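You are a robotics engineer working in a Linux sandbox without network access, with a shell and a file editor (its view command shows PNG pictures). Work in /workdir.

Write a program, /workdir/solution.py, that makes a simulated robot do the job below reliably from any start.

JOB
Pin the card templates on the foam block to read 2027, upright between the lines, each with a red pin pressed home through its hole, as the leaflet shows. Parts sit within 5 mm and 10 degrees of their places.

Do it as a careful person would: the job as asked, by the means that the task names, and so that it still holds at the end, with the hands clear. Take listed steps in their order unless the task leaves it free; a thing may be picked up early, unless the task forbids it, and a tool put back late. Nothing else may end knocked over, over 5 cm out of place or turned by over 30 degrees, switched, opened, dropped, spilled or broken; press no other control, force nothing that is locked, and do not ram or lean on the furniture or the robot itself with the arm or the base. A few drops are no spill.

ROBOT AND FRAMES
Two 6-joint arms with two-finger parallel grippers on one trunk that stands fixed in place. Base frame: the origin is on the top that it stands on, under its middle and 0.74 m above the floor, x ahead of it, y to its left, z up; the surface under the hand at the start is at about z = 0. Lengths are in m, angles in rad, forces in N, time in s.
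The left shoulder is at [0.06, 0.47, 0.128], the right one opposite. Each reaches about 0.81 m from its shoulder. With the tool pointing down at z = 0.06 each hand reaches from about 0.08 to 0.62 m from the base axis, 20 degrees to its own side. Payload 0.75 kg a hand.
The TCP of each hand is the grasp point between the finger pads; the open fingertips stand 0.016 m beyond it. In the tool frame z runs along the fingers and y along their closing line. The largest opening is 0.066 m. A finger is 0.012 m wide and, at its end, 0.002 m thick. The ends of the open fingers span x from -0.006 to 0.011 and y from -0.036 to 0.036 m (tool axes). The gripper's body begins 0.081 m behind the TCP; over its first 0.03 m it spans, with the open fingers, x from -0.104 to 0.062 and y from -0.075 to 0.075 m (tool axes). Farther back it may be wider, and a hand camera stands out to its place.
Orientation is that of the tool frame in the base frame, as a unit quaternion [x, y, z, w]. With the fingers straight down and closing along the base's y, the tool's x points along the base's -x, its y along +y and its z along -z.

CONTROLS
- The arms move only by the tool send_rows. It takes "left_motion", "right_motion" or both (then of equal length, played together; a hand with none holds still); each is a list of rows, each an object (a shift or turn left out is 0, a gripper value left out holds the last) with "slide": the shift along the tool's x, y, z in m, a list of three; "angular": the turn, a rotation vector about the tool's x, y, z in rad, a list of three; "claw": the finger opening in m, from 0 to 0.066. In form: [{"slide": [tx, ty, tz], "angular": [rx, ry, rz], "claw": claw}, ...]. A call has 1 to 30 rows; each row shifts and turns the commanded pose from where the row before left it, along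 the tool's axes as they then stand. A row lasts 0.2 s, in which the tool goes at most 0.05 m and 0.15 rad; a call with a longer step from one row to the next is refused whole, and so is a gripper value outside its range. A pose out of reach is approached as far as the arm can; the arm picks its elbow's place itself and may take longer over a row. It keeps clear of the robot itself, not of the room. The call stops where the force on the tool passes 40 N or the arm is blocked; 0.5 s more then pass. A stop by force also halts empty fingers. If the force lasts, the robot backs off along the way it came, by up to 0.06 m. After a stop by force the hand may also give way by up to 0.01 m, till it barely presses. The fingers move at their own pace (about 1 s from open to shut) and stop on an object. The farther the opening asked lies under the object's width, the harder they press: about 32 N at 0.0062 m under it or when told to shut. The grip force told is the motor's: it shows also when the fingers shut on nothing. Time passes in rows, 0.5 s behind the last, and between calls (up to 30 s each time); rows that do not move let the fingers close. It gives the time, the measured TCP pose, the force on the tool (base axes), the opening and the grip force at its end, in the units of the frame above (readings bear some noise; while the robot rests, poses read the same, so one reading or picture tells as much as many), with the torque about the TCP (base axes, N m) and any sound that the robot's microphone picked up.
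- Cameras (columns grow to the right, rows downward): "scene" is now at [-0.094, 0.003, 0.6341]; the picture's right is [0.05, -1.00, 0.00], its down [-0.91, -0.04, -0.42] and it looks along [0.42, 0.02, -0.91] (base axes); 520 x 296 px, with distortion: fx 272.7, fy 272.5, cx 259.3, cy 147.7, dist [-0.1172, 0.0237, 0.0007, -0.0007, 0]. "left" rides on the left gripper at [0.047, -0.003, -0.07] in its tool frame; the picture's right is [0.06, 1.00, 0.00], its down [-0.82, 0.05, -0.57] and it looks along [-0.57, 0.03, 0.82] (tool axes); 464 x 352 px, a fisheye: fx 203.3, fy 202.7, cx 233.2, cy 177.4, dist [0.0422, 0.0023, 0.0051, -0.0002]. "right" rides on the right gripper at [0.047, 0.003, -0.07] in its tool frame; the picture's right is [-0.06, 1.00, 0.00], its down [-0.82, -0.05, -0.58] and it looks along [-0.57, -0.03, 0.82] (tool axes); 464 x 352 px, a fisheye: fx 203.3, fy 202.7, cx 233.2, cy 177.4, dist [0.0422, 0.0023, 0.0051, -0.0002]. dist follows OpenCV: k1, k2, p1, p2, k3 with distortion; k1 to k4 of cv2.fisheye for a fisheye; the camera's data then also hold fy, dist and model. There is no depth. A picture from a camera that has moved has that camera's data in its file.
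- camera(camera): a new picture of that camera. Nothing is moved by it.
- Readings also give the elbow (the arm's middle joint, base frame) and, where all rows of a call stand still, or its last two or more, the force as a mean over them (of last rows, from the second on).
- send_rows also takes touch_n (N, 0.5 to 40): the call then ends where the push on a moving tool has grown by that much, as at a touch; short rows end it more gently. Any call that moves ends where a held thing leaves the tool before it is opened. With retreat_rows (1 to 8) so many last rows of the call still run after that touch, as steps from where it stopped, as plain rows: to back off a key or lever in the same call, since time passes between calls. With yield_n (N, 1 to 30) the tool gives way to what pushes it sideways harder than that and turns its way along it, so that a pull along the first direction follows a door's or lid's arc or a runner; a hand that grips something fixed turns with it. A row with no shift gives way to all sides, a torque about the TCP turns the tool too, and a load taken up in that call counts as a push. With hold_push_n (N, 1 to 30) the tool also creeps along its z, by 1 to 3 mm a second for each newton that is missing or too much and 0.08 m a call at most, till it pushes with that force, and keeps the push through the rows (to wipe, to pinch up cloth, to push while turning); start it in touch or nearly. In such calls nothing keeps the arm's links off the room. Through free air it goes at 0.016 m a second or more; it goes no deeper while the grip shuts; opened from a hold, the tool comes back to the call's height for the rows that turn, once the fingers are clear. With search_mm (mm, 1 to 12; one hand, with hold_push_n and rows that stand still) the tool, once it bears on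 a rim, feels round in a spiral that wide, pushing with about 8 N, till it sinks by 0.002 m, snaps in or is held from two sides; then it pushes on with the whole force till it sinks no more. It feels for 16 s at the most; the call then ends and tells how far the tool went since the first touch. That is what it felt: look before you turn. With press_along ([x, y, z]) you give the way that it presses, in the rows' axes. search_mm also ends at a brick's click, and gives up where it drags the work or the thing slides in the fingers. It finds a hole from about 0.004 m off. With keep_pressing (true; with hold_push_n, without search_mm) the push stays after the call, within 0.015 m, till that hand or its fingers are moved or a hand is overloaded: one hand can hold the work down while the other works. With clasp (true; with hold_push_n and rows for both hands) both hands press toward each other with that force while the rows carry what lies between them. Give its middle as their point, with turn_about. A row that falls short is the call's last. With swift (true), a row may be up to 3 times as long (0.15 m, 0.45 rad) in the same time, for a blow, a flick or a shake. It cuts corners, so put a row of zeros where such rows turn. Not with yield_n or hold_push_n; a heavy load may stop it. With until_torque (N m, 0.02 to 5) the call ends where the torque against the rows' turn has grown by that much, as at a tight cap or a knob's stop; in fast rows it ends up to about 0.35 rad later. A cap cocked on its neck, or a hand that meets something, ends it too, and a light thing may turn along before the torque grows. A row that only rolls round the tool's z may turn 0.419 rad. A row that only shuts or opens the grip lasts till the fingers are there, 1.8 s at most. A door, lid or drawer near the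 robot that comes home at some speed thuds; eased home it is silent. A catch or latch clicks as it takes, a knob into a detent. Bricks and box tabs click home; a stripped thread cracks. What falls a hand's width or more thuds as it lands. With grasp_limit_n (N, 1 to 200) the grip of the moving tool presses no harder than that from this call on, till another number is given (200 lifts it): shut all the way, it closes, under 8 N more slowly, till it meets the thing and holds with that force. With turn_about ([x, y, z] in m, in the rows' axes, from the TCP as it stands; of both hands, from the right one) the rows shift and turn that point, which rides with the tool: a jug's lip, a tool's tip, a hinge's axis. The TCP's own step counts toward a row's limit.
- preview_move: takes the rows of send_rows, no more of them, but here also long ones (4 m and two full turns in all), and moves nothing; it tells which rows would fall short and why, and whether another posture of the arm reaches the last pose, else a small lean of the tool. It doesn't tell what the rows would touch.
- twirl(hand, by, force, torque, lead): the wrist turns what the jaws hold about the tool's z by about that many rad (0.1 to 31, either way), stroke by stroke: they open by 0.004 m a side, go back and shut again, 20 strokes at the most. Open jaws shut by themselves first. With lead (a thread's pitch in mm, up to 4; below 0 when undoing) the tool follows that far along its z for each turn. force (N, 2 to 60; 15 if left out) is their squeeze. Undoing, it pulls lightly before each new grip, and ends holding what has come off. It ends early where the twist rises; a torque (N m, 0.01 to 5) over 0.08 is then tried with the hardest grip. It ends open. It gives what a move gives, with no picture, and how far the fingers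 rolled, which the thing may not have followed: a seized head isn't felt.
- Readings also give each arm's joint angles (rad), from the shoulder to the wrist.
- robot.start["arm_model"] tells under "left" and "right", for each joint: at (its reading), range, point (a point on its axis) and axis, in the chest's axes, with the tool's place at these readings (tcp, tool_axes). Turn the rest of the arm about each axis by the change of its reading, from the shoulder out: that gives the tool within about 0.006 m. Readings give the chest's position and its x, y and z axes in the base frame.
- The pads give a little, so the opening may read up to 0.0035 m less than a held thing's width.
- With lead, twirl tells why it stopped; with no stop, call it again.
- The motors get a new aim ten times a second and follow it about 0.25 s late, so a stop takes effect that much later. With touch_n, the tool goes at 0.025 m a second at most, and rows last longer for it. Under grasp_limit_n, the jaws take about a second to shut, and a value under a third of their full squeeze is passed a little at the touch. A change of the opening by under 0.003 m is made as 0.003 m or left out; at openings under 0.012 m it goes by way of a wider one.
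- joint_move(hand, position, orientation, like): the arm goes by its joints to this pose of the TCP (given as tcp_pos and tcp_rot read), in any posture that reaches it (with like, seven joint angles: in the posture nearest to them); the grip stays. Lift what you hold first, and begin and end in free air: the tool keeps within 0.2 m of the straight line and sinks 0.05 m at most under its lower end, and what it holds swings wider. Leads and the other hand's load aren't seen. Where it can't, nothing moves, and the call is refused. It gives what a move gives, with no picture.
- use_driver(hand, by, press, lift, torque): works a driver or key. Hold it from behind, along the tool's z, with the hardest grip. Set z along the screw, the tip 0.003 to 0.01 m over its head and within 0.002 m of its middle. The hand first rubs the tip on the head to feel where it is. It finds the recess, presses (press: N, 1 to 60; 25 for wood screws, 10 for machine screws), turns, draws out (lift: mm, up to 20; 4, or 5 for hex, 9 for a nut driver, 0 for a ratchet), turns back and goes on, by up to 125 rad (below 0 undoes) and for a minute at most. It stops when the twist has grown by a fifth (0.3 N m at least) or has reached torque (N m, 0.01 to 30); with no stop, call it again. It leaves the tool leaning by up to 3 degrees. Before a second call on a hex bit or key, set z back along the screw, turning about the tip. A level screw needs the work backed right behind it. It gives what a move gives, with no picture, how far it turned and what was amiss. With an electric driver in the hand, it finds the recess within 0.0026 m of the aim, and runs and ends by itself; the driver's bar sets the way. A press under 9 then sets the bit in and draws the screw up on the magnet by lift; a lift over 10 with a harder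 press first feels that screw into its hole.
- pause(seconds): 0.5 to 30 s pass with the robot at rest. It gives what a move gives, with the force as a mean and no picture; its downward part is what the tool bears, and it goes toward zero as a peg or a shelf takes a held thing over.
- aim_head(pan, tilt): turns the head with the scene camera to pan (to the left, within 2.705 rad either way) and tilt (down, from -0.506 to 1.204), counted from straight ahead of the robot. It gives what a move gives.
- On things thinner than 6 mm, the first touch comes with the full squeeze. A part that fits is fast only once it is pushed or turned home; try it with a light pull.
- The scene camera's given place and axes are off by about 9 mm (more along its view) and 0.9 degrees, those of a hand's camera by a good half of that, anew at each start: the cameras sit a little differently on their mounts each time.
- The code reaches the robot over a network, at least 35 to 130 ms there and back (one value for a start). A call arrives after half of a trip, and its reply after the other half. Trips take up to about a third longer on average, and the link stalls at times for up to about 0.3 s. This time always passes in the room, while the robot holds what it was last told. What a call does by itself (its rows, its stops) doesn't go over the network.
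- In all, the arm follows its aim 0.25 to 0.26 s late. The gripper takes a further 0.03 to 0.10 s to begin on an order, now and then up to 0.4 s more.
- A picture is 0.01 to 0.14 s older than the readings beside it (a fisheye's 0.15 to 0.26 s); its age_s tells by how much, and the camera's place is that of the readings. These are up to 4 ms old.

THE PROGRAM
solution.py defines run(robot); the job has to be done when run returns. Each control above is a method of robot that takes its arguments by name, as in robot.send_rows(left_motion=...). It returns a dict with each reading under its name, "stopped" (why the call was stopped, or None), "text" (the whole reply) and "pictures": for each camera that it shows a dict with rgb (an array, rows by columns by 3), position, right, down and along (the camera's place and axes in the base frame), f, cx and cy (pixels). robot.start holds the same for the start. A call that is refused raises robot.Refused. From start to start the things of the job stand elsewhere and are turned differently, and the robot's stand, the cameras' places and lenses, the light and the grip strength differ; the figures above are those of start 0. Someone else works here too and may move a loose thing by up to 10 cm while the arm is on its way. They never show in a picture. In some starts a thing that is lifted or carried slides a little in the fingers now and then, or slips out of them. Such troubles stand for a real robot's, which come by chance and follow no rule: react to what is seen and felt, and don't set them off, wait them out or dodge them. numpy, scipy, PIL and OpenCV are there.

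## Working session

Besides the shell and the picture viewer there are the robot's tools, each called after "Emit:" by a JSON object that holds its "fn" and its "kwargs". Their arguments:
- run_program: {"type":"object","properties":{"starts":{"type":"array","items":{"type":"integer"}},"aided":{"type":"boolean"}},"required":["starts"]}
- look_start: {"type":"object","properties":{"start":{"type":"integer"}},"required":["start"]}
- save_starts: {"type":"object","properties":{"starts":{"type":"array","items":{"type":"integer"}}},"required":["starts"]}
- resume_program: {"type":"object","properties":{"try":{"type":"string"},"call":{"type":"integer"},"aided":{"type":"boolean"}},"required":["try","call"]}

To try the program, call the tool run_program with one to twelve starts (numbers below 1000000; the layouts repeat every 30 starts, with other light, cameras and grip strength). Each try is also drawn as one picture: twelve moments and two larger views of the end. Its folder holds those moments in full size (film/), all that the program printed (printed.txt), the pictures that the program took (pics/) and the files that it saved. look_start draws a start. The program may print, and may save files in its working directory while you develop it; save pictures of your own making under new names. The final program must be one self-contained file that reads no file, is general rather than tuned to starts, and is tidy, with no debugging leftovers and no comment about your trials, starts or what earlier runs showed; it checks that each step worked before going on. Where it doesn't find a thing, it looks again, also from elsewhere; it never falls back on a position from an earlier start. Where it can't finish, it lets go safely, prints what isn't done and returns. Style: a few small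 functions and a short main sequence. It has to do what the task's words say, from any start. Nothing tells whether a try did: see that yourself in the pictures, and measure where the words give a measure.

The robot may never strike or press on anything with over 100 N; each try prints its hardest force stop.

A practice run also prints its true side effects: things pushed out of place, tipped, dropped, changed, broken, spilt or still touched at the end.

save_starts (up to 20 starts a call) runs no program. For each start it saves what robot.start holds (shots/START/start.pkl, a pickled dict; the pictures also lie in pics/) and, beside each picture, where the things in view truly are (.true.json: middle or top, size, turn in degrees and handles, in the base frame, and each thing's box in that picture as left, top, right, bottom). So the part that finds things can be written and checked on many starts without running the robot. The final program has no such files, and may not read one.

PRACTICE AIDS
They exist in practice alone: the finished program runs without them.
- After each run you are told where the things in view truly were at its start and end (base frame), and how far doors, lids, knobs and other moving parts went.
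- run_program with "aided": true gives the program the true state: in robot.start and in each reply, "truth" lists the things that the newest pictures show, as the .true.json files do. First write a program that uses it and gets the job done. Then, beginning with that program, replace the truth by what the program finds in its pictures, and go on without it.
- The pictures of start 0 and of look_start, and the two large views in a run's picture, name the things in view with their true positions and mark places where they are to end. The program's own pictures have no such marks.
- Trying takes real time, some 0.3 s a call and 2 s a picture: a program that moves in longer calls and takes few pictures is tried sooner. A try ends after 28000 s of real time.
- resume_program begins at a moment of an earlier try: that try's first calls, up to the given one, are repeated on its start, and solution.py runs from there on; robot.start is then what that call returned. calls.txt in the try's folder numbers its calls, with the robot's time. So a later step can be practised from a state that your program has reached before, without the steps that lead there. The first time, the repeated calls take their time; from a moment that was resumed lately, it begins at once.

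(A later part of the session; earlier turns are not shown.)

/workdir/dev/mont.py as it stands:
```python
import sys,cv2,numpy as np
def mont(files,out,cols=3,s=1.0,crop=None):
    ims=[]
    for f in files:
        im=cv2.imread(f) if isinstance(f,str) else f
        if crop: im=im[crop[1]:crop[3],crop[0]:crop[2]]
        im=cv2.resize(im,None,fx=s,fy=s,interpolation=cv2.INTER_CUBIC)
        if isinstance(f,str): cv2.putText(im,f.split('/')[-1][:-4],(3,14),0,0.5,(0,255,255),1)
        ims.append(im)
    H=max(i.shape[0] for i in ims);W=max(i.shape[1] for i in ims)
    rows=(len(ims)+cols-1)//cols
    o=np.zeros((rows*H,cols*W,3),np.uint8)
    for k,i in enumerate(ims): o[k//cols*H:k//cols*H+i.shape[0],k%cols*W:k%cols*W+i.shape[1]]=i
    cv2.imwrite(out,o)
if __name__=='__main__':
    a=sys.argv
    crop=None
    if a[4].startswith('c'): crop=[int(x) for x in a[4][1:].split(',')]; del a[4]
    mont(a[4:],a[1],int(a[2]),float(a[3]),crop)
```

```bash
cd /workdir; ls; ls src dev runs; cat mk.sh; wc -l src/* dev/x4.py dev/hook.py
```

```text
__pycache__
dev
mk.sh
pics
runs
shots
solution.py
src
start0
v
dev:
a1.py
a2.py
a3.py
a4.py
a5.py
a6.py
a7.py
a8.py
b1.py
base.py
e1.py
g.npy
hook.py
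k1.py
kin.py
lib.py
mont.py
plot.py
prev.py
r1.py
replay.py
sum.sh
t1.py
vis0.py
x0.py
x1.py
x2.py
x3.py
x4.py

runs:
002_start1
004_start0
005_start0
008_start25
009_start1
010_start1
011_start1
012_start1
013_start1
014_start1
015_start1
016_start1
017_start1
018_start1
019_start1
020_start1
020_start2
020_start3
020_start4
021_start1
021_start2
021_start4
022_start10
022_start11
022_start12
022_start13
022_start14
022_start5
022_start6
022_start7
022_start8
022_start9

src:
p1_geom.py
p2_shapes.py
p3_view.py
p4_arm.py
p5_find.py
#!/bin/bash
# usage: mk.sh task_file [nohook]
cd /workdir
cat src/p1_geom.py src/p2_shapes.py src/p3_view.py src/p4_arm.py src/p5_find.py > dev/lib.py
if [ "$1" = final ]; then cat dev/lib.py src/p6*.py src/p7*.py src/p8*.py > solution.py; else cat dev/lib.py "$@" dev/hook.py > solution.py; fi
python3 -m py_compile solution.py
   73 src/p1_geom.py
  162 src/p2_shapes.py
  122 src/p3_view.py
  152 src/p4_arm.py
   37 src/p5_find.py
  172 dev/x4.py
   57 dev/hook.py
  775 total
```

```bash
cd /workdir; cat src/p1_geom.py src/p2_shapes.py
```

```text
"""Pin the card digits 2027 on the ruled foam block.

The left hand lays each card over its hole, the right hand presses a pin
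through it. Things are measured by fitting their outlines to the pictures; the
same fits tell how far each arm truly is from its readings.

Lengths are in mm. A pose is a 4x4 matrix; a twist is a turn (rad) and a shift.
"""
import cv2
import numpy as np
from scipy.linalg import block_diag
from scipy.ndimage import map_coordinates
from scipy.spatial.transform import Rotation

DEG = np.pi / 180
UP = np.array([0.0, 0.0, 1.0])


class Trouble(Exception):
    """A step that did not work."""


# ---------------------------------------------------------------- poses

def frame(position=(0, 0, 0), turn=(0, 0, 0)):
    pose = np.eye(4)
    pose[:3, :3] = cv2.Rodrigues(np.array(turn, float))[0]
    pose[:3, 3] = position
    return pose


def yawed(position, yaw):
    return frame(position, UP * yaw)


def placed(pose, points):
    return np.asarray(points, float) @ pose[:3, :3].T + pose[:3, 3]


def inverse(pose):
    return np.linalg.inv(pose)


def shifted(pose, shift):
    return frame(shift) @ pose


def twisted(pose, twist):
    """The pose turned about its own origin and shifted, both in base axes."""
    return frame(pose[:3, 3] + twist[3:], twist[:3]) @ frame(-pose[:3, 3]) @ pose


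def twist_between(start, end):
    turn = Rotation.from_matrix(end[:3, :3] @ start[:3, :3].T).as_rotvec()
    return np.r_[turn, end[:3, 3] - start[:3, 3]]


def yaw_of(pose):
    return np.arctan2(pose[1, 0], pose[0, 0])


def tilt_of(pose):
    return np.arccos(np.clip(pose[2, 2], -1, 1))


def unit(vectors):
    return vectors / (np.linalg.norm(vectors, axis=-1, keepdims=True) + 1e-12)


def spread(tilt, yaw, side, height):
    """The covariance of a pose that is unsure by so many degrees and mm."""
    return np.diag([tilt * DEG, tilt * DEG, yaw * DEG, side, side, height]) ** 2


# ---------------------------------------------------------------- the kit

BOARD_Z, REST_Z, HOLDER_Z, FOAM_Z = 11.0, 18.0, 28.0, 53.0
CARD_THICKNESS, STROKE = 2.0, 7.0
NEEDLE_LENGTH, PIN_LENGTH, PIN_RADIUS = 15.0, 31.6, 6.5


def line_points(start, end, count):
    """Points along a straight edge, each with the edge's direction."""
    start, end = np.array(start, float), np.array(end, float)
    points = start + np.linspace(0.08, 0.92, count)[:, None] * (end - start)
    return np.c_[points, np.tile(unit(end - start), (count, 1))]


def ring_points(centre, radius, count):
    angle = np.arange(count) * 2 * np.pi / count
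    out = np.c_[np.cos(angle), np.sin(angle), 0 * angle]
    return np.c_[centre + radius * out, np.cross(UP, out)]


def outward(edges, eye):
    """Normals of edges that run anticlockwise round a thing, square to the sight lines."""
    return unit(np.cross(edges[:, :3] - eye, edges[:, 3:]))


class Foam:
    """The block, from the middle of its top: x up the digits, y to the left."""
    HALF, TOP, RADIUS, GRAIN = np.array([42.0, 132.0]), 0.0, 160, 3.0
    HOLES = np.array([[-6, 94.5, 0], [22, 31.5, 0], [-6, -31.5, 0], [0, -99.5, 0]])
    SLOTS = np.array([[0, 94.5, 0], [0, 31.5, 0], [0, -31.5, 0], [0, -94.5, 0]])

    def __init__(self):
        x, y = self.HALF
        corners = [(x, -y, 0), (x, y, 0), (-x, y, 0), (-x, -y, 0), (x, -y, 0)]
        self.rim = np.vstack([line_points(a, b, count) for a, b, count
                              in zip(corners, corners[1:], (60, 24, 60, 24))])
        self.lines = np.vstack([line_points((x, -145, 0), (x, 145, 0), 70) for x in (-30, 30)])
        self.rings = np.vstack([ring_points(hole, 4.05, 16) for hole in self.HOLES])

    def beyond(self, points):
        return (np.abs(points) - self.HALF).max(1)

    @staticmethod
    def colour(rgb):
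        return rgb.min(axis=2)

    def outline(self, eye, reach):
        close = reach <= 2 and eye[2] < 160
        edges = np.vstack([self.rim, self.lines, self.rings][:3 if close else 2 if reach <= 5 else 1])
        return edges[:, :3], outward(edges, eye), np.arange(len(edges)) >= len(self.rim)


class Card:
    """A digit, from the middle of its underside: a round-ended stroke along a path."""
    TOP, RADIUS, GRAIN = CARD_THICKNESS, 40, 1.0

    def __init__(self, name, path, hole):
        self.name, self.path, self.hole = name, np.array(path, float), np.array(hole, float)
        grid = np.stack(np.meshgrid(np.arange(-32, 32), np.arange(-26, 26)), -1).reshape(-1, 2) + 0.01
        away = self.from_path(grid)
        near = np.abs(np.linalg.norm(away, axis=1) - STROKE) < 0.4
        normals = unit(away[near])
        points = grid[near] - away[near] + STROKE * normals
        free = np.linalg.norm(self.from_path(points + 2 * normals), axis=1) > STROKE + 1.7
        self.points, self.normals = (np.c_[a[free], np.zeros(free.sum())] for a in (points, normals))

    def from_path(self, points):
        """The vector to each point from the nearest point of the stroke's middle line."""
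        start, step = self.path[:-1], np.diff(self.path, axis=0)
        away = points[:, None] - start
        away -= np.clip((away * step).sum(2) / (step * step).sum(1), 0, 1)[..., None] * step
        return away[np.arange(len(points)), np.linalg.norm(away, axis=2).argmin(1)]

    def beyond(self, points):
        return np.linalg.norm(self.from_path(points), axis=1) - STROKE

    @staticmethod
    def colour(rgb):
        return rgb[..., 0] - rgb[..., 2]

    def outline(self, eye, reach):
        wall_shows = ((eye - self.points) * self.normals).sum(1) > 0
        points = self.points + np.where(wall_shows, 0.65, 1.0)[:, None] * CARD_THICKNESS * UP
        edges = np.c_[points, np.cross(UP, self.normals)]
        return points, outward(edges, eye), np.zeros(len(points), bool)


class Pin:
    """A push pin's head up to some height, from the pin's point, z toward the head."""
    PROFILE = np.array([[15.0, 6.2], [18.0, 6.2], [19.0, 4.9], [29.3, 4.9], [29.4, 6.5], [31.6, 6.5]])

    def __init__(self, height=PIN_LENGTH):
        self.height = height

    def covers(self, eye, points):
        """Whether the sight lines through these points meet the head."""
        rays = points[:, None] + unit(points - eye)[:, None] * np.arange(-24, 24.1, 0.3)[:, None]
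        radius = np.interp(rays[..., 2], *self.PROFILE.T, left=-1, right=-1)
        return (np.hypot(rays[..., 0], rays[..., 1]) < radius).any(1)

    @staticmethod
    def flanks(eye, radius, low, high):
        swing = np.arccos(min(radius / (np.hypot(*eye[:2]) + 1e-9), 1))
        feet = [placed(yawed(0, np.arctan2(eye[1], eye[0]) + turn), [radius, 0, 0]) for turn in (swing, -swing)]
        return np.vstack([line_points(foot + UP * a, foot + UP * b, int(high - low))
                          for foot, (a, b) in zip(feet, [(low, high), (high, low)])])

    @staticmethod
    def colour(rgb):
        return rgb[..., 0] - 1.5 * rgb[..., 1]

    def outline(self, eye, reach):
        edges = [ring_points(UP * height, radius, 40) for height, radius in self.PROFILE[[0, 1, 4, 5]]]
        edges += [self.flanks(eye, radius, low, high)
                  for (low, radius), (high, _) in self.PROFILE.reshape(3, 2, 2)]
        edges = np.vstack(edges)
        points, normals = edges[:, :3], outward(edges, eye)
        ahead, behind = (self.covers(eye, points + step * normals) for step in (0.35, -0.35))
        normals[ahead] *= -1
        keep = (ahead != behind) & ~self.covers(eye, points + 1.2 * normals) & (points[:, 2] <= self.height)
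        return points[keep], normals[keep], np.zeros(keep.sum(), bool)


class Needle(Pin):
    """The part of a pin's needle that shows past the head."""

    @staticmethod
    def colour(rgb):
        return -rgb[..., 0]

    def outline(self, eye, reach):
        edges = np.vstack([self.flanks(eye, 0.95, low, low + 10.5) for low in (3, 3.5)])
        edges = edges[~self.covers(eye, edges[:, :3] + UP)]
        return edges[:, :3], outward(edges, eye), np.zeros(len(edges), bool)


class Fingers:
    """The fingertips' edges in the tool frame, as the hand's camera sees them."""
    CORNERS = np.array([[12.2, 7.7, 0.4], [8.84, 0.53, 16.8], [-0.87, 0, 15.6], [-7.6, 1.74, -4.25]])

    def __init__(self, opening):
        sides = [(self.CORNERS + [0, opening / 2, 0]) * [1, side, 1] for side in (1, -1)]
        self.edges = np.vstack([line_points(a, b, count) for c in (sides[0], sides[1][::-1])
                                for a, b, count in zip(c, c[1:], (14, 8, 14))])

    @staticmethod
    def colour(rgb):
        return -np.minimum(rgb.max(axis=2), 150)

    def outline(self, eye, reach):
        return self.edges[:, :3], outward(self.edges, eye), np.zeros(len(self.edges), bool)


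ROUND = np.linspace(0, 2 * np.pi, 41)
TWO = Card("2", [(13, 15), (19.4, 10.7), (21.8, 7.1), (22.6, -0.4), (20.8, -9.4), (17.5, -13.6),
                 (12.5, -15), (7.1, -13.4), (-22, 16), (-22, -16)], (-6, 0, 0))
NOUGHT = Card("0", np.c_[22 * np.cos(ROUND), 15.4 * np.sin(ROUND)], (22, 0, 0))
SEVEN = Card("7", [(22, 16), (22, -16), (-22, 6)], (0, -5, 0))
DIGITS = [TWO, NOUGHT, TWO, SEVEN]
FOAM, PIN, FLANGE, NEEDLE = Foam(), Pin(), Pin(18), Needle()
```

```bash
cd /workdir; cat src/p3_view.py src/p5_find.py
```

```text
# ---------------------------------------------------------------- pictures

def sample(image, pixels):
    return map_coordinates(image, [pixels[..., 1], pixels[..., 0]], order=1, mode="nearest")


def picture_pose(picture):
    axes = np.array([picture["right"], picture["down"], picture["along"]], float).T
    return frame(1000 * np.array(picture["position"]), Rotation.from_matrix(axes).as_rotvec())


class Head:
    """The scene camera: its given pose, and what is known of the error in that."""

    def __init__(self, picture):
        self.given = picture_pose(picture)
        self.error, self.cov = np.zeros(6), spread(1, 1, 9, 15)

    def camera(self, error):
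        return twisted(self.given, error), np.eye(6)


class View:
    """A picture, with the head or arm that carries its camera."""

    def __init__(self, picture, owner):
        self.lens, self.owner, self.rgb = picture, owner, picture["rgb"].astype("float32")

    def pixels(self, points, camera=None):
        camera = self.owner.camera(self.owner.error)[0] if camera is None else camera
        x, y, z = np.moveaxis(placed(inverse(camera), points), -1, 0)
        k, radius = self.lens["dist"], np.hypot(x, y) + 1e-9
        if self.lens["model"] == "fisheye":
            angle = np.arctan2(radius, z)
            scale = angle * np.polyval([*k[::-1], 1], angle ** 2) / radius
            u, v = x * scale, y * scale
        else:
            x, y = x / z, y / z
            r2 = np.minimum(x * x + y * y, 2)
            scale = np.polyval([k[4], k[1], k[0], 1], r2)
            u = x * scale + 2 * k[2] * x * y + k[3] * (r2 + 2 * x * x)
            v = y * scale + 2 * k[3] * x * y + k[2] * (r2 + 2 * y * y)
        return np.stack([self.lens["f"] * u + self.lens["cx"], self.lens["fy"] * v + self.lens["cy"]], -1)

    def within(self, pixels, margin=4):
        return ((pixels > margin) & (pixels < np.array(self.rgb.shape[1::-1]) - 1 - margin)).all(-1)

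    def from_above(self, image, centre, half, step=1.0):
        """The image redrawn on the level plane through centre, with each cell's place."""
        x, y = np.meshgrid(*(np.arange(-h, h + 0.1, step) for h in half), indexing="ij")
        places = centre + np.stack([x, y, 0 * x], -1)
        return sample(image, self.pixels(places)), places

    def trace(self, shape, pose, camera, reach):
        """The shape's outline as it would show: points, normals, pixels, pixels per mm outward."""
        points, normals, is_line = shape.outline(placed(inverse(pose), camera[:3, 3]), reach)
        points, normals = placed(pose, points), normals @ pose[:3, :3].T
        pixels = self.pixels(points, camera)
        return points, normals, is_line, pixels, 10 * (self.pixels(points + 0.1 * normals, camera) - pixels)

    def find_edges(self, image, pixels, across, is_line, reach):
        """How far outward of each pixel the edge or dark line lies, and whether there is one."""
        steps = np.arange(-reach - 2.5, reach + 2.6, 0.5)
        cut = sample(image, pixels[:, None] + steps[:, None] * unit(across)[:, None])
        edge = (cut[:, 1:-7] + cut[:, 2:-6] + cut[:, 3:-5] - cut[:, 5:-3] - cut[:, 6:-2] - cut[:, 7:-1]) / 3
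        sides = cut[:, :-8], cut[:, 8:]
        line = (sides[0] + sides[1]) / 2 - cut[:, 4:-4]
        steps, response = steps[4:-4], np.where(is_line[:, None], line, edge)
        rows = np.arange(len(pixels))
        best = (response * (1 - 0.3 * (steps / reach) ** 2))[:, 1:-1].argmax(1) + 1
        a, b, c = (response[rows, best + i] for i in (-1, 0, 1))
        offset = steps[best] + 0.5 * np.clip((c - a) / np.maximum(2 * (2 * b - a - c), 1e-6), -1, 1)
        seen = self.within(pixels)
        strong = np.percentile(b[seen & ~is_line], 85) if (seen & ~is_line).any() else 0
        even = np.abs(sides[0] - sides[1])[rows, best] < 0.8 * b
        return offset, seen & np.where(is_line, even & (b > 8), b > max(0.3 * strong, 12))

    def fit(self, shape, guess, doubt, reaches=(6, 4, 2.5, 1.5, 1.5), least=0.35, held=False):
        """Fit a shape's outline and return its pose, or None if too little of it is there.

        The camera's error is refined in the same go, unless the thing moves with the camera.
        """
        owner, image = self.owner, shape.colour(self.rgb)
        count = len(owner.error)
        prior = np.linalg.inv(block_diag(doubt, owner.cov, [[0.2 ** 2]]))
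        change = np.zeros(7 + count)
        for reach in reaches:
            pose = twisted(guess, change[:6])
            camera, basis = owner.camera(owner.error + change[6:-1])
            points, normals, is_line, pixels, across = self.trace(shape, pose, camera, reach)
            if self.within(pixels).sum() < 12:
                return None
            offset, found = self.find_edges(image, pixels, across, is_line, reach)
            by_pose, by_camera = (np.c_[np.cross(points - origin[:3, 3], normals), normals]
                                  * np.linalg.norm(across, axis=1)[:, None] for origin in (pose, camera))
            slope = np.c_[by_pose, -by_camera @ basis * (not held), ~is_line]
            wanted = offset + slope[:, :-1] @ change[:-1]
            for scale in np.linspace(0.6, 0.2, 5) * reach:
                weight = found / (1 + ((wanted - slope @ change) / scale) ** 2) / (0.35 * reach) ** 2
                information = prior + slope.T @ (slope * weight[:, None])
                change = np.linalg.solve(information, slope.T @ (weight * wanted))
        self.match = (found & (np.abs(wanted - slope @ change) < 0.7)).sum() / self.within(pixels).sum()
        if self.match < least or change @ prior @ change > 60:
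            return None
        cov = np.linalg.inv(information)
        self.doubt, owner.cov, owner.error = cov[:6, :6], cov[6:-1, 6:-1], owner.error + change[6:-1]
        return twisted(guess, change[:6])

    def slide(self, shape, guess, shifts, probe=2.5):
        """The guess, shifted to where the shape's outline has the most contrast."""
        camera, image = self.owner.camera(self.owner.error)[0], shape.colour(self.rgb)
        points, _, _, _, across = self.trace(shape, guess, camera, np.inf)
        pixels, step = self.pixels(points + shifts[:, None], camera), probe * unit(across)
        contrast = sample(image, pixels - step) - sample(image, pixels + step)
        return shifted(guess, shifts[np.clip(contrast, -50, 50).mean(1).argmax()])


def lattice(half, step):
    axes = [np.arange(-h, h + 0.01, s) for h, s in zip(half, step)]
    return np.stack(np.meshgrid(*axes), -1).reshape(-1, 3)


# ---------------------------------------------------------------- finding things

def likely_poses(view, shape, centre, half, yaws, least=0.55):
    """Where a flat shape may lie, level with centre and near it: (likeness, pose), best first."""
    step, radius = shape.GRAIN, shape.RADIUS // shape.GRAIN * shape.GRAIN
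    image, places = view.from_above(shape.colour(view.rgb), centre + UP * shape.TOP, np.add(half, radius), step)
    cells = int(radius / step)
    grid = np.stack(np.mgrid[-cells:cells + 1, -cells:cells + 1], -1) * step
    beyond = shape.beyond(grid.reshape(-1, 2)).reshape(grid.shape[:2]).astype("float32") / step
    scores = []
    for yaw in yaws:
        turn = cv2.getRotationMatrix2D((cells, cells), yaw / DEG, 1)
        turned = cv2.warpAffine(beyond, turn, beyond.shape, borderValue=99)
        scores.append(cv2.matchTemplate(image, np.clip(0.5 - turned / 2, 0, 1), cv2.TM_CCOEFF_NORMED,
                                        mask=(turned < 6).astype("float32")))
    scores = np.nan_to_num(scores, posinf=0)
    best = scores.max(0)
    peaks = np.argwhere((best == cv2.dilate(best, np.ones((25, 25)))) & (best > least))
    found = [(best[i, j], yawed(places[i + cells, j + cells] - UP * shape.TOP, yaws[scores[:, i, j].argmax()]))
             for i, j in peaks]
    return sorted(found, key=lambda item: -item[0])


def find_foam(view):
    for _, guess in likely_poses(view, FOAM, np.array([200, 0, FOAM_Z]), (150, 220), np.arange(-45, 46, 5) * DEG):
        pose = view.fit(FOAM, guess, spread(0.01, 3, 10, 0.01), (4, 2.5, 1.5, 1.5), least=0.5)
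        if pose is not None:
            return pose


def red_spots(view, centre, half):
    """The places, level with centre, of red patches of about a pin's size."""
    image, places = view.from_above(view.rgb[..., 0] - 1.7 * view.rgb[..., 1], centre, half)
    count, labels, stats, middles = cv2.connectedComponentsWithStats((image > 20).astype("uint8"))
    return [places[labels == i].mean(0) for i in range(1, count) if 40 < stats[i, cv2.CC_STAT_AREA] < 900]
```

```bash
cd /workdir; cat src/p4_arm.py
```

```text
# ---------------------------------------------------------------- the arms

JOINTS = [0, 1, 3, 4, 5, 6]
DEAD_BAND = np.array([4.5, 10, 4.5, 0, 0, 0]) / 1000
STIFFNESS = np.array([100, 230, 190, 90, 90, 15]) * 1000.0
WAIST_LIMIT = 76.5 * DEG
JOINT_ERROR = np.array([1.2, 1.5, 1.5, 2.5, 2.5, 2.5]) * DEG


def rows_between(start, end):
    """The fewest rows that lead from one pose to the other."""
    step = twist_between(np.eye(4), inverse(start) @ end)
    count = int(max(np.linalg.norm(step[:3]) / 0.145, np.linalg.norm(step[3:]) / 48)) + 1
    turn, shift = step[:3] / count, step[3:] / count / 1000
    return [{"slide": placed(frame(turn=-i * turn), shift).tolist(), "angular": turn.tolist()}
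            for i in range(count)]


class Arm:
    """One arm: its kinematics, its friction, and the error in its readings."""

    def __init__(self, robot, side):
        self.robot, self.side, self.reply = robot, side, robot.start
        self.sign = 1 if side == "left" else -1
        model, chest = robot.start["arm_model"][side], np.array(robot.start["chest position"])
        self.zero, self.limits = np.array(model["at"])[JOINTS], np.array(model["range"])[JOINTS]
        self.pivots = 1000 * (np.array(model["point"])[JOINTS] + chest)
        self.axes = unit(np.array(model["axis"])[JOINTS])
        self.tool = frame(1000 * (model["tcp"] + chest),
                          Rotation.from_matrix(np.transpose(model["tool_axes"])).as_rotvec())
        self.joints = self.solve(self.read_pose(), self.zero)
        self.aim, self.heading = self.joints, np.zeros(6)
        self.mount = inverse(self.read_pose()) @ picture_pose(robot.start["pictures"][side])
        self.error, self.cov = np.zeros(9), np.diag(np.r_[JOINT_ERROR, 12, 12, 4] ** 2)
        self.looked_from = self.joints

    def read(self, name):
        return np.array(self.reply[f"{self.side}_{name}"])

    def read_pose(self):
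        return frame(1000 * self.read("tcp_pos"), Rotation.from_quat(self.read("tcp_rot")).as_rotvec())

    @property
    def opening(self):
        return 1000 * float(self.read("opening"))

    def forward(self, joints, end=np.eye(4)):
        """The pose of something fixed to the tool, and its twist for each joint's turn."""
        chain, axes, pivots = np.eye(4), [], []
        for axis, pivot, angle in zip(self.axes, self.pivots, joints - self.zero):
            axes.append(chain[:3, :3] @ axis)
            pivots.append(placed(chain, pivot))
            chain = chain @ frame(pivot, axis * angle) @ frame(-pivot)
        pose = chain @ self.tool @ end
        return pose, np.c_[axes, np.cross(axes, pose[:3, 3] - pivots)].T

    def solve(self, goal, joints):
        scale = np.r_[200, 200, 200, 1, 1, 1]
        for _ in range(40):
            pose, slope = self.forward(joints)
            miss, slope = twist_between(pose, goal) * scale, slope * scale[:, None]
            if np.abs(miss).max() < 0.005:
                return joints
            step = np.linalg.solve(slope.T @ slope + np.eye(6), slope.T @ miss)
            joints = joints + step / max(1, 2 * np.abs(step).max())
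        raise Trouble(f"the {self.side} hand cannot reach there")

    def joints_for(self, goal):
        """The readings at which the tool truly has this pose, with the elbow up."""
        wrist = placed(goal, [0, 0, -200]) - self.pivots[1]
        waist = np.arctan2(-self.sign * wrist[1], wrist[0])
        roll = waist + self.sign * np.arctan2(-goal[0, 1], goal[1, 1])
        seed = np.array([waist, 0.3, 1.1, 0, 1.7, (roll + np.pi) % (2 * np.pi) - np.pi])
        return self.solve(shifted(goal, -self.error[6:]), seed) - self.error[:6]

    def room(self, goal):
        """How many mm the wrist is then from the limits of its reach; below 0 if beyond them."""
        try:
            joints = self.joints_for(goal)
        except Trouble:
            return -100
        wrist = placed(self.forward(joints)[0], [0, 0, -200]) - self.pivots[1]
        stops = np.minimum(joints - self.limits[:, 0], self.limits[:, 1] - joints).min()
        return min(600 - np.linalg.norm(wrist), (WAIST_LIMIT - joints[0]) * np.hypot(*wrist[:2]), 200 * stops)

    def camera(self, error):
        pose, slope = self.forward(self.joints + error[:6], self.mount)
        return shifted(pose, error[6:]), np.c_[slope, np.eye(6)[:, 3:]]

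    @property
    def pose(self):
        return shifted(self.forward(self.joints + self.error[:6])[0], self.error[6:])

    def look(self):
        moved = np.abs(self.joints - self.looked_from)
        drift = 0.002 + 0.02 * np.minimum(moved + 0.3 * moved.max(), 0.8)
        self.cov, self.looked_from = self.cov + np.diag(np.r_[drift, 0, 0, 0] ** 2), self.joints
        return View(self.robot.camera(camera=self.side)["pictures"][self.side], self)

    def send(self, aims, claw=None, **options):
        """Play the rows that lead through these joint aims; tell why it stopped, if it did."""
        poses = [self.forward(aim)[0] for aim in [self.aim, *aims]]
        rows = [row for start, end in zip(poses, poses[1:]) for row in rows_between(start, end)]
        if claw is not None:
            rows[0]["claw"] = claw / 1000
        for first in range(0, len(rows), 30):
            self.reply = self.robot.send_rows(**{f"{self.side}_motion": rows[first:first + 30]}, **options)
            if self.reply["stopped"]:
                break
        self.joints, self.aim = self.solve(self.read_pose(), self.read("joint angles")[JOINTS]), aims[-1]
        if self.reply["stopped"] or "short by" in self.reply["text"]:
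            self.aim, self.heading = self.joints, np.zeros(6)
            return self.reply["stopped"] or "out of reach"

    def drive(self, way, speed=30, claw=None, still=1, **options):
        """Turn the joints by this much, first taking up the friction of those that turn back."""
        span = twist_between(self.forward(self.joints)[0], self.forward(self.joints + way)[0])
        count = int(max(np.linalg.norm(span[3:]), 320 * np.linalg.norm(way)) / speed) + 1
        heading = np.where(np.abs(way) > 0.002, np.sign(way), self.heading)
        start, self.heading = self.aim + (heading - self.heading) * DEAD_BAND, heading
        aims = [start + way * (i + 1) / count for i in range(count)]
        return self.send(aims + aims[-1:] * still, claw, **options)

    def move(self, goal, speed=30, claw=None, **options):
        return self.drive(self.joints_for(goal) - self.joints, speed, claw, **options)

    def slide(self, shift, speed=3, **options):
        goal = shifted(self.forward(self.joints)[0], shift)
        return self.drive(self.solve(goal, self.joints) - self.joints, speed, **options)

    def slope(self):
        """The way up from the tool along which no big joint has to turn back on coming down."""
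        outward = unit((placed(self.pose, [0, 0, -200]) - self.pivots[1]) * [1, 1, 0])
        return UP + 0.15 * (outward + np.cross(UP, outward))

    def descend(self, point, target, heights):
        """Bring a point of the tool down toward the target by stages, correcting at each."""
        for height in heights:
            miss = target + height * self.slope() - placed(self.pose, point)
            self.slide(miss)

    def press(self, force, line, sag):
        """Push straight down with this force, on the upright line through a pose of the readings."""
        depth = self.forward(self.joints)[0][2, 3] - line[2, 3]
        joints = self.solve(shifted(line, UP * depth), self.joints)
        aim = joints + sag - force * self.forward(joints)[1][5] / STIFFNESS
        self.send([self.aim + (aim - self.aim) * part for part in (0.25, 0.5, 0.75, 1, 1)])

    def grip(self, opening, force=200):
        self.send([self.aim] * 2, opening, grasp_limit_n=force)
```

```bash
cd /workdir; cat dev/x4.py dev/hook.py; cat dev/sum.sh dev/replay.py
```

```text
FINGERTIP = np.array([8.8, 0, 16.5])
FIXED = spread(.001, .001, .01, .01)
CARD_GRIPS = {"2": [((12.7, 0), 0, 44), ((0, 0), 90, 58.6)], "0": [((0, 0), 0, 44.8), ((0, 0), 90, 58)], "7": [((22, 13), 90, 14)]}

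def tool_at(tip, heading, lean, roll=0):
    return (yawed(tip, heading * DEG) @ frame(turn=(roll * DEG, 0, 0)) @ frame(turn=(0, lean * DEG, 0))
            @ frame(turn=(np.pi, 0, 0)) @ frame(-FINGERTIP))

def tip(pose): return placed(pose, FINGERTIP)

def at_height(pose, z): return shifted(pose, UP * max(z - tip(pose)[2], 0))

def travel(arm, goal, claw=None, height=97):
    if tip(arm.pose)[2] < height - 8:
        arm.move(at_height(arm.pose, height), speed=20, still=0)
    q0, q1 = arm.joints, arm.joints_for(at_height(goal, height))
    zs = [tip(arm.forward(q0 + (q1 - q0) * t)[0])[2] for t in np.linspace(0, 1, 9)]
    if min(zs) < min(zs[0], zs[-1]) - 5: print('  DIP', np.array(zs))
    arm.move(at_height(goal, height), speed=35, claw=claw, still=2)

def park(arm):
    travel(arm, tool_at((250, 340 * arm.sign, 170), 0, 0), claw=66)

def calibrate(arm, views):
    view = views[-1]
    brightest = View(dict(view.lens, rgb=np.max([v.lens['rgb'] for v in views], axis=0)), arm)
    shape = Fingers(arm.opening)
    shifts = lattice((12, 12, 24), (1.2, 1.2, 2)) @ arm.camera(arm.error)[0][:3, :3].T
    seen = brightest.fit(shape, brightest.slide(shape, arm.pose, shifts), spread(0.3, 0.3, 5, 5), (3, 2, 1.5, 1.5), 0.6, held=True)
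    old = arm.mount
    arm.mount = inverse(seen) @ arm.pose @ arm.mount
    print('mount', twist_between(old, arm.mount)[3:], twist_between(old, arm.mount)[:3] / DEG)

def orient(arm, foam):
    travel(arm, foam @ tool_at((50, 110 * arm.sign, 70), 20 * arm.sign, 10))
    view = arm.look()
    calibrate(arm, [View(arm.robot.start['pictures'][arm.side], arm), view])
    view.fit(FOAM, foam, FIXED, (30, 25, 16, 10, 5, 3, 2, 1.5))
    print('err', arm.error[:6] / DEG, arm.error[6:])

def sight(arm, foam):
    view = arm.look()
    view.fit(FOAM, foam, FIXED, (10, 6, 4, 2.5, 2, 1.5), 0.2)
    return view

def roomiest(arm, options, poses):
    rooms = [min(min(arm.room(shifted(pose @ o[0], UP * h)) for pose in poses for h in (0, 40)), 18) for o in options]
    print('  choice', options[int(np.argmax(rooms))][1:], max(rooms))
    return options[int(np.argmax(rooms))]

def lay(arm, foam, k, pose):
    card, slot = DIGITS[k], foam @ frame(FOAM.SLOTS[k])
    options = [(yawed((*point, 0), heading * DEG) @ tool_at((2, 0, -3.3 - width / 2 * abs(np.sin(roll * DEG))), 0, lean, roll), width, heading, lean, roll)
               for roll in (0, 4, -4, 8, -8, 12, 16) for point, heading, width in CARD_GRIPS[card.name] for lean in (20, 27, 34) if abs(roll) * width < 240]
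    grip, width, *_ = roomiest(arm, options, [pose, slot])
    travel(arm, pose @ grip, claw=min(width + 14, 66))
    for h, doubt in ((40, spread(1, 5, 6, 3)), (16, spread(.5, 1, 1, 1))):
        arm.move(shifted(pose @ grip, arm.slope() * h), speed=10, still=2)
        pose = arm.look().fit(card, pose, doubt, (10, 6, 4, 2.5, 1.5, 1.5))
    arm.descend(FINGERTIP, tip(pose @ grip), (9, 4))
    pose = arm.look().fit(card, pose, spread(.5, 1, 1, 1))
    arm.descend(FINGERTIP, tip(pose @ grip), (0,))
    pose = arm.look().fit(card, pose, spread(.5, 1, 1, 1))
    print('  miss', show(inverse(pose @ grip) @ arm.pose), tip(arm.pose) - tip(pose @ grip))
    held = inverse(arm.pose) @ pose
    arm.grip(0, 10); print('  grip', arm.opening, arm.read('grasp_force'))
    arm.slide(UP * 20, 5, still=2)
    def inhand(view, doubt):
        seen = view.fit(card, arm.pose @ held, doubt, held=True)
        if seen is None: raise Trouble('card lost')
        d = inverse(held) @ inverse(arm.pose) @ seen
        if np.linalg.norm(d[:3, 3]) > .7 or tilt_of(d) > DEG: print('  inhand shift', show(d), arm.opening)
        return inverse(arm.pose) @ seen
    held = inhand(arm.look(), spread(3, 3, 2, 1))
    travel(arm, shifted(slot @ inverse(held), arm.slope() * 30))
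    held = inhand(sight(arm, foam), spread(2, 2, 1, 1))
    arm.move(shifted(slot @ inverse(held), arm.slope() * 18), speed=8, still=2)
    held = inhand(sight(arm, foam), spread(1, 1, 1, .5))
    hole = placed(slot, card.hole)
    def rise():
        return placed(arm.pose @ held, card.hole)[2] - min(placed(arm.pose, FINGERTIP + [0, s * width / 2, 0])[2] for s in (1, -1))
    target = hole + UP * max(rise(), 0); print('  rise', rise())
    arm.descend(placed(held, card.hole), target, (9, 5))
    held = inhand(sight(arm, foam), spread(1, 1, 1, .5))
    arm.descend(placed(held, card.hole), target, (2.5, 0.3))
    held = inhand(sight(arm, foam), spread(1, 1, 1, .5))
    print('  hole at', placed(arm.pose @ held, card.hole) - target, show(inverse(slot) @ arm.pose @ held))
    arm.grip(min(width + 6, 66))
    seen = sight(arm, foam).fit(card, slot, spread(.1, 4, 3, .1)); opened = placed(seen, card.hole) - hole
    arm.slide(UP * 25, 6, still=2)
    seen = sight(arm, foam).fit(card, slot, spread(.1, 4, 3, .1)); print(' RESULT card', k, opened, placed(seen, card.hole) - hole, show(inverse(slot) @ seen))
    return seen

OFFSETS = [(0, 0)] * 4
def pin_down(arm, other, foam, k, spot, laid):
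    card, hole = DIGITS[k], placed(foam, FOAM.HOLES[k])
    options = [(tool_at((1, 0, 15.3), heading, lean), heading, lean) for lean in (30, 35, 40) for heading in (-35, -20, -50, -65, -78)]
    _, heading, lean = roomiest(arm, options, [frame(hole - UP * 13)])
    travel(other, tool_at(hole + placed(yawed(UP * 0, (heading + 105) * DEG), [150, 0, 45]), heading + 105, 30), claw=66)
    sight(other, foam)
    pin, grip = frame((*spot[:2], 13.5)), tool_at((1, 0, 15.3), -25, lean)
    print('  room', arm.room(pin @ grip))
    travel(arm, pin @ grip, claw=24)
    for h, doubt in ((45, spread(1, .01, 3, .5)), (22, spread(1, .01, 1, .5))):
        arm.move(shifted(pin @ grip, arm.slope() * h), speed=10, still=2)
        pin = arm.look().fit(PIN, pin, doubt, (5, 4, 2.5, 1.5, 1.5)); pin = frame(pin[:3, 3])
    arm.descend(FINGERTIP, tip(pin @ grip), (12, 5, 0))
    pin = arm.look().fit(PIN, pin, spread(1, .01, 1, .5), (3, 2.5, 1.5, 1.5))
    print('  miss', tip(arm.pose) - tip(pin @ grip))
    held = inverse(arm.pose) @ pin
    arm.grip(0, 200); print('  held', show(held), arm.opening)
    arm.slide(UP * 25, 3, still=2)
    seen = arm.look().fit(PIN, arm.pose @ held, spread(3, .01, 1.5, 1.5), held=True); print('  single', show(inverse(held) @ inverse(arm.pose) @ seen))
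    goal = frame(hole) @ tool_at((1, 0, 15.3), heading, lean)
    travel(arm, shifted(goal, arm.slope() * 30), height=100)
    def measure():
        nonlocal held, laid
        view = sight(arm, foam)
        seen = view.fit(card, laid, spread(.01, 1, 1, .01), (3, 2, 1.5)); laid = laid if seen is None else seen
        two, doubt = arm.pose @ held, spread(1.5, .01, 1.5, 1.5); side = sight(other, foam); ms = []
        for v, shape, reaches, widen in ((view, PIN, (6, 4, 2.5, 1.5, 1.5), 5), (view, NEEDLE, (2.5, 1.5, 1.5), 1), (side, FLANGE, (2.5, 1.5, 1.5), 1), (side, NEEDLE, (2, 1.5, 1.5), 1)):
            seen = v.fit(shape, two, doubt, reaches, held=True); ms.append(v.match)
            if seen is not None: two, doubt = seen, widen * v.doubt + spread(.1, .01, .1, .1)
            elif shape is PIN: raise Trouble('pin lost')
        print('  two-view', show(inverse(held) @ inverse(arm.pose) @ two), 'tip', two[:3, 3] - target(), np.array(ms) * 10, 'tilt %.1f' % (tilt_of(two) / DEG), [t['tilt'] for t in TRUTH[0] or [] if 'pin' in t['name'] and t['centre'][2] > .066])
        held = inverse(arm.pose) @ two
    sight(arm, foam)
    upright = frame(turn=np.cross((arm.pose @ held)[:3, 2], UP))
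    arm.move(frame(hole + arm.slope() * 22) @ upright @ frame(-placed(arm.pose, held[:3, 3])) @ arm.pose, speed=8, still=2)
    sight(arm, foam)
    target = lambda: (hole + placed(laid, card.hole)) / 2 + UP * 2 + [*OFFSETS[k], 0]
    arm.descend(held[:3, 3], target(), (13, 8)); measure()
    arm.descend(held[:3, 3], target(), (4,)); measure()
    arm.descend(held[:3, 3], target(), (1.5,)); measure()
    arm.descend(held[:3, 3], target() - UP * 2.5, (0,)); print('  entry', placed(arm.pose, held[:3, 3]) - hole)
    line, sag = shifted(arm.forward(arm.joints)[0], hole - placed(arm.pose, held[:3, 3])), arm.aim - arm.joints
    out = []
    for force in (3, 6, 8, 10, 11, 12, 13, 14, 15, 16, 18):
        arm.press(force, line, sag); at = placed(arm.pose, held[:3, 3]) - hole
        out.append('%d:%s%.0f%s' % (force, at, arm.read('ft_force')[2], '*' * ('snap' in arm.reply['text'])))
        if at[2] < -14: break
        if at[2] > -1 and force > 7: print('  JAM', out); arm.press(0, line, sag); raise Trouble('jam')
    print('  push', ' '.join(out))
    arm.press(0, line, sag); print('  relax', placed(arm.pose, held[:3, 3]) - hole, arm.read('ft_force'))
    arm.grip(22); arm.slide(UP * 30, 6, still=2)
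    for a in (arm, other):
        view = sight(a, foam)
        seen = view.fit(PIN, frame(hole - UP * 12), spread(1, .01, 1, 3)); print(' RESULT pin', k, None if seen is None else seen[:3, 3] - hole)

def run(robot):
    VERB[0] = 0
    left, right = Arm(robot, 'left'), Arm(robot, 'right')
    for arm in (left, right):
        arm.move(shifted(arm.pose, (-80, 230 * arm.sign, 0)), speed=40); park(arm)
    robot.aim_head(pan=0, tilt=1.05)
    p = robot.camera(camera='scene')['pictures']['scene']; scene = View(p, Head(p))
    foam = find_foam(scene); truth('foam')
    c = placed(foam, [50, 200, 0]); c[2] = REST_Z
    found = {s.name: [p for _, p in likely_poses(scene, s, c, (130, 120), np.arange(-84, 85, 12) * DEG, 0.8)] for s in (TWO, NOUGHT, SEVEN)}
    c = placed(foam, [50, -200, 0]); c[2] = 38
    spots = sorted(red_spots(scene, c, (130, 130)), key=lambda p: p[1])
    for arm in (right, left):
        orient(arm, foam); park(arm)
    for k, card in enumerate(DIGITS):
        print('SLOT', k)
        try:
            laid = lay(left, foam, k, found[card.name].pop(0))
            pin_down(right, left, foam, k, spots[k], laid)
        except (Trouble, ValueError, TypeError, IndexError) as e:
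            print(' FAILED', repr(e)); park(left); park(right); robot.camera(camera='scene'); ALL[0] = 1; truth('card', 'pin'); ALL[0] = 0
        park(right)
    park(left); robot.camera(camera='scene'); truth('pin', 'card')

# ---- dev hooks
import re, pickle, time, copy, os
np.set_printoptions(precision=1, suppress=True, linewidth=200)
LOG=[]
import builtins
_F=open('log.txt','w')
def print(*a): builtins.print(*a,file=_F,flush=True)
def show(p):
    if p is None: return 'None'
    e=Rotation.from_matrix(p[:3,:3]).as_euler('xyz',degrees=True)
    return '(%.1f %.1f %.1f | %.1f %.1f %.1f)'%(*p[:3,3],*e)
def sname(s): return getattr(s,'name',type(s).__name__)
def overlay(view,shape,pose,col):
    if not hasattr(view,'im'): view.im=cv2.resize(view.lens['rgb'][...,::-1],None,fx=2,fy=2,interpolation=cv2.INTER_CUBIC)
    px=view.trace(shape,pose,view.owner.camera(view.owner.error)[0],1.5)[3]
    for u in np.round((px+0.5)*2-0.5).astype(int):
        if 0<=u[0]<view.im.shape[1] and 0<=u[1]<view.im.shape[0]: view.im[u[1],u[0]]=col
_vinit=View.__init__
def vinit(s,p,o):
    _vinit(s,p,o); s.n=len(LOG); st={k:copy.deepcopy(v) for k,v in o.__dict__.items() if k!='robot' and k!='reply'}
    LOG.append(dict(pic=p,state=st,fits=[],truth=TRUTH[0],reply={k:v for k,v in getattr(o,'reply',{}).items() if k not in('pictures','truth','arm_model')}))
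View.__init__=vinit
_fit=View.fit
def fit(s,shape,guess,doubt,*a,**k):
    s.match=0; before=s.owner.camera(s.owner.error)[0]; r=_fit(s,shape,guess,doubt,*a,**k)
    LOG[s.n]['fits'].append((sname(shape),guess,doubt,a,k,r))
    d=twist_between(before,s.owner.camera(s.owner.error)[0])
    if VERB[0] or r is None: print('  v%d %s m=%.2f %s cam %s %s'%(s.n,sname(shape),s.match,show(r) if r is not None else 'NONE '+show(guess),d[:3]/DEG,d[3:]))
    overlay(s,shape,guess if r is None else r,(255,0,255) if r is None else (0,255,0)); cv2.imwrite('v%03d.jpg'%s.n,s.im,[1,92])
    return r
View.fit=fit
TRUTH=[None]; VERB=[1]; ALL=[0]
class Spy:
    def __init__(s,robot): s.r=robot; s.start=robot.start; s.Refused=robot.Refused; TRUTH[0]=robot.start.get('truth'); s.n=0
    def __getattr__(s,name):
        def call(**k):
            r=getattr(s.r,name)(**k); s.n+=1
            if name=='camera': TRUTH[0]=r.get('truth')
            t=' '.join(l for l in r['text'].split('\n') if not re.match(r"(clock|chest|head pan|(left|right)_|(left|right) joints allow)",l)).strip()
            if r.get('stopped') or (t and name=='send_rows' and t!='heard: snap'): print('  #%d'%s.n,t[:200])
            return r
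        return call
def truth(*names):
    L=['%s %s %d %d'%(t['name'].split()[-1],np.round(np.array(t['centre'])*1000).astype(int),t['yaw'],t['tilt']) for t in TRUTH[0] or [] if any(n in t['name'] for n in names) and (t['centre'][2]>.031 or ALL[0])]
    if L: print('     true','; '.join(L))
SENDS=[]
_send=Arm.send
def send(s,aims,*a,**k):
    r=_send(s,aims,*a,**k); SENDS.append(dict(side=s.side,n=s.robot.n,aim=aims[-1],joints=s.joints,read=s.read('joint angles')[JOINTS],F=s.read('ft_force'),M=s.read('moment'),pose=s.pose,stopped=r,opening=s.opening)); return r
Arm.send=send
_run=run
def run(robot):
    t=time.process_time()
    try: _run(Spy(robot))
    finally:
        pickle.dump(LOG,open('log.pkl','wb')); pickle.dump(SENDS,open('sends.pkl','wb')); print('cpu',round(time.process_time()-t),'views',len(LOG))
#!/bin/bash
# usage: sum.sh run pattern
for d in /workdir/runs/$1_*; do echo "== $(basename $d)"; grep -E "$2" $d/log.txt | cut -c1-${3:-220}; done
import sys,pickle,glob,copy; sys.path.insert(0,'/workdir/dev')
from lib import *
from mont import mont
np.set_printoptions(precision=2,suppress=True,linewidth=200)
FIXED=spread(.001,.001,.01,.01)
def load(run): return pickle.load(open(glob.glob('/workdir/runs/%03d_*'%run)[0]+'/log.pkl','rb'))
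def view(L,i):
    st=L[i]['state']; o=object.__new__(Head if 'given' in st else Arm); o.__dict__.update(copy.deepcopy(st)); o.reply=L[i]['reply']
    return View(L[i]['pic'],o)
def show(p):
    if p is None: return 'None'
    return '(%.1f %.1f %.1f | %.1f %.1f %.1f)'%(*p[:3,3],*Rotation.from_matrix(p[:3,:3]).as_euler('xyz',degrees=True))
def crop(v,items,half=36,s=6,centre=None):
    cam=v.owner.camera(v.owner.error)[0]; px=[v.trace(sh,p,cam,1.5)[3] for sh,p in items]
    c=np.round(px[0].mean(0) if centre is None else centre).astype(int)-half
    im=cv2.warpAffine(v.lens['rgb'][...,::-1].copy(),np.array([[s,0,-c[0]*s],[0,s,-c[1]*s]],float),(2*half*s,)*2,flags=cv2.INTER_CUBIC)
    for q,col in zip(px,[(0,255,0),(255,255,0),(255,0,255)]):
        for u in np.round((q-c)*s).astype(int): cv2.circle(im,tuple(u.tolist()),1 if s>3 else 0,col,-1)
    return im
```

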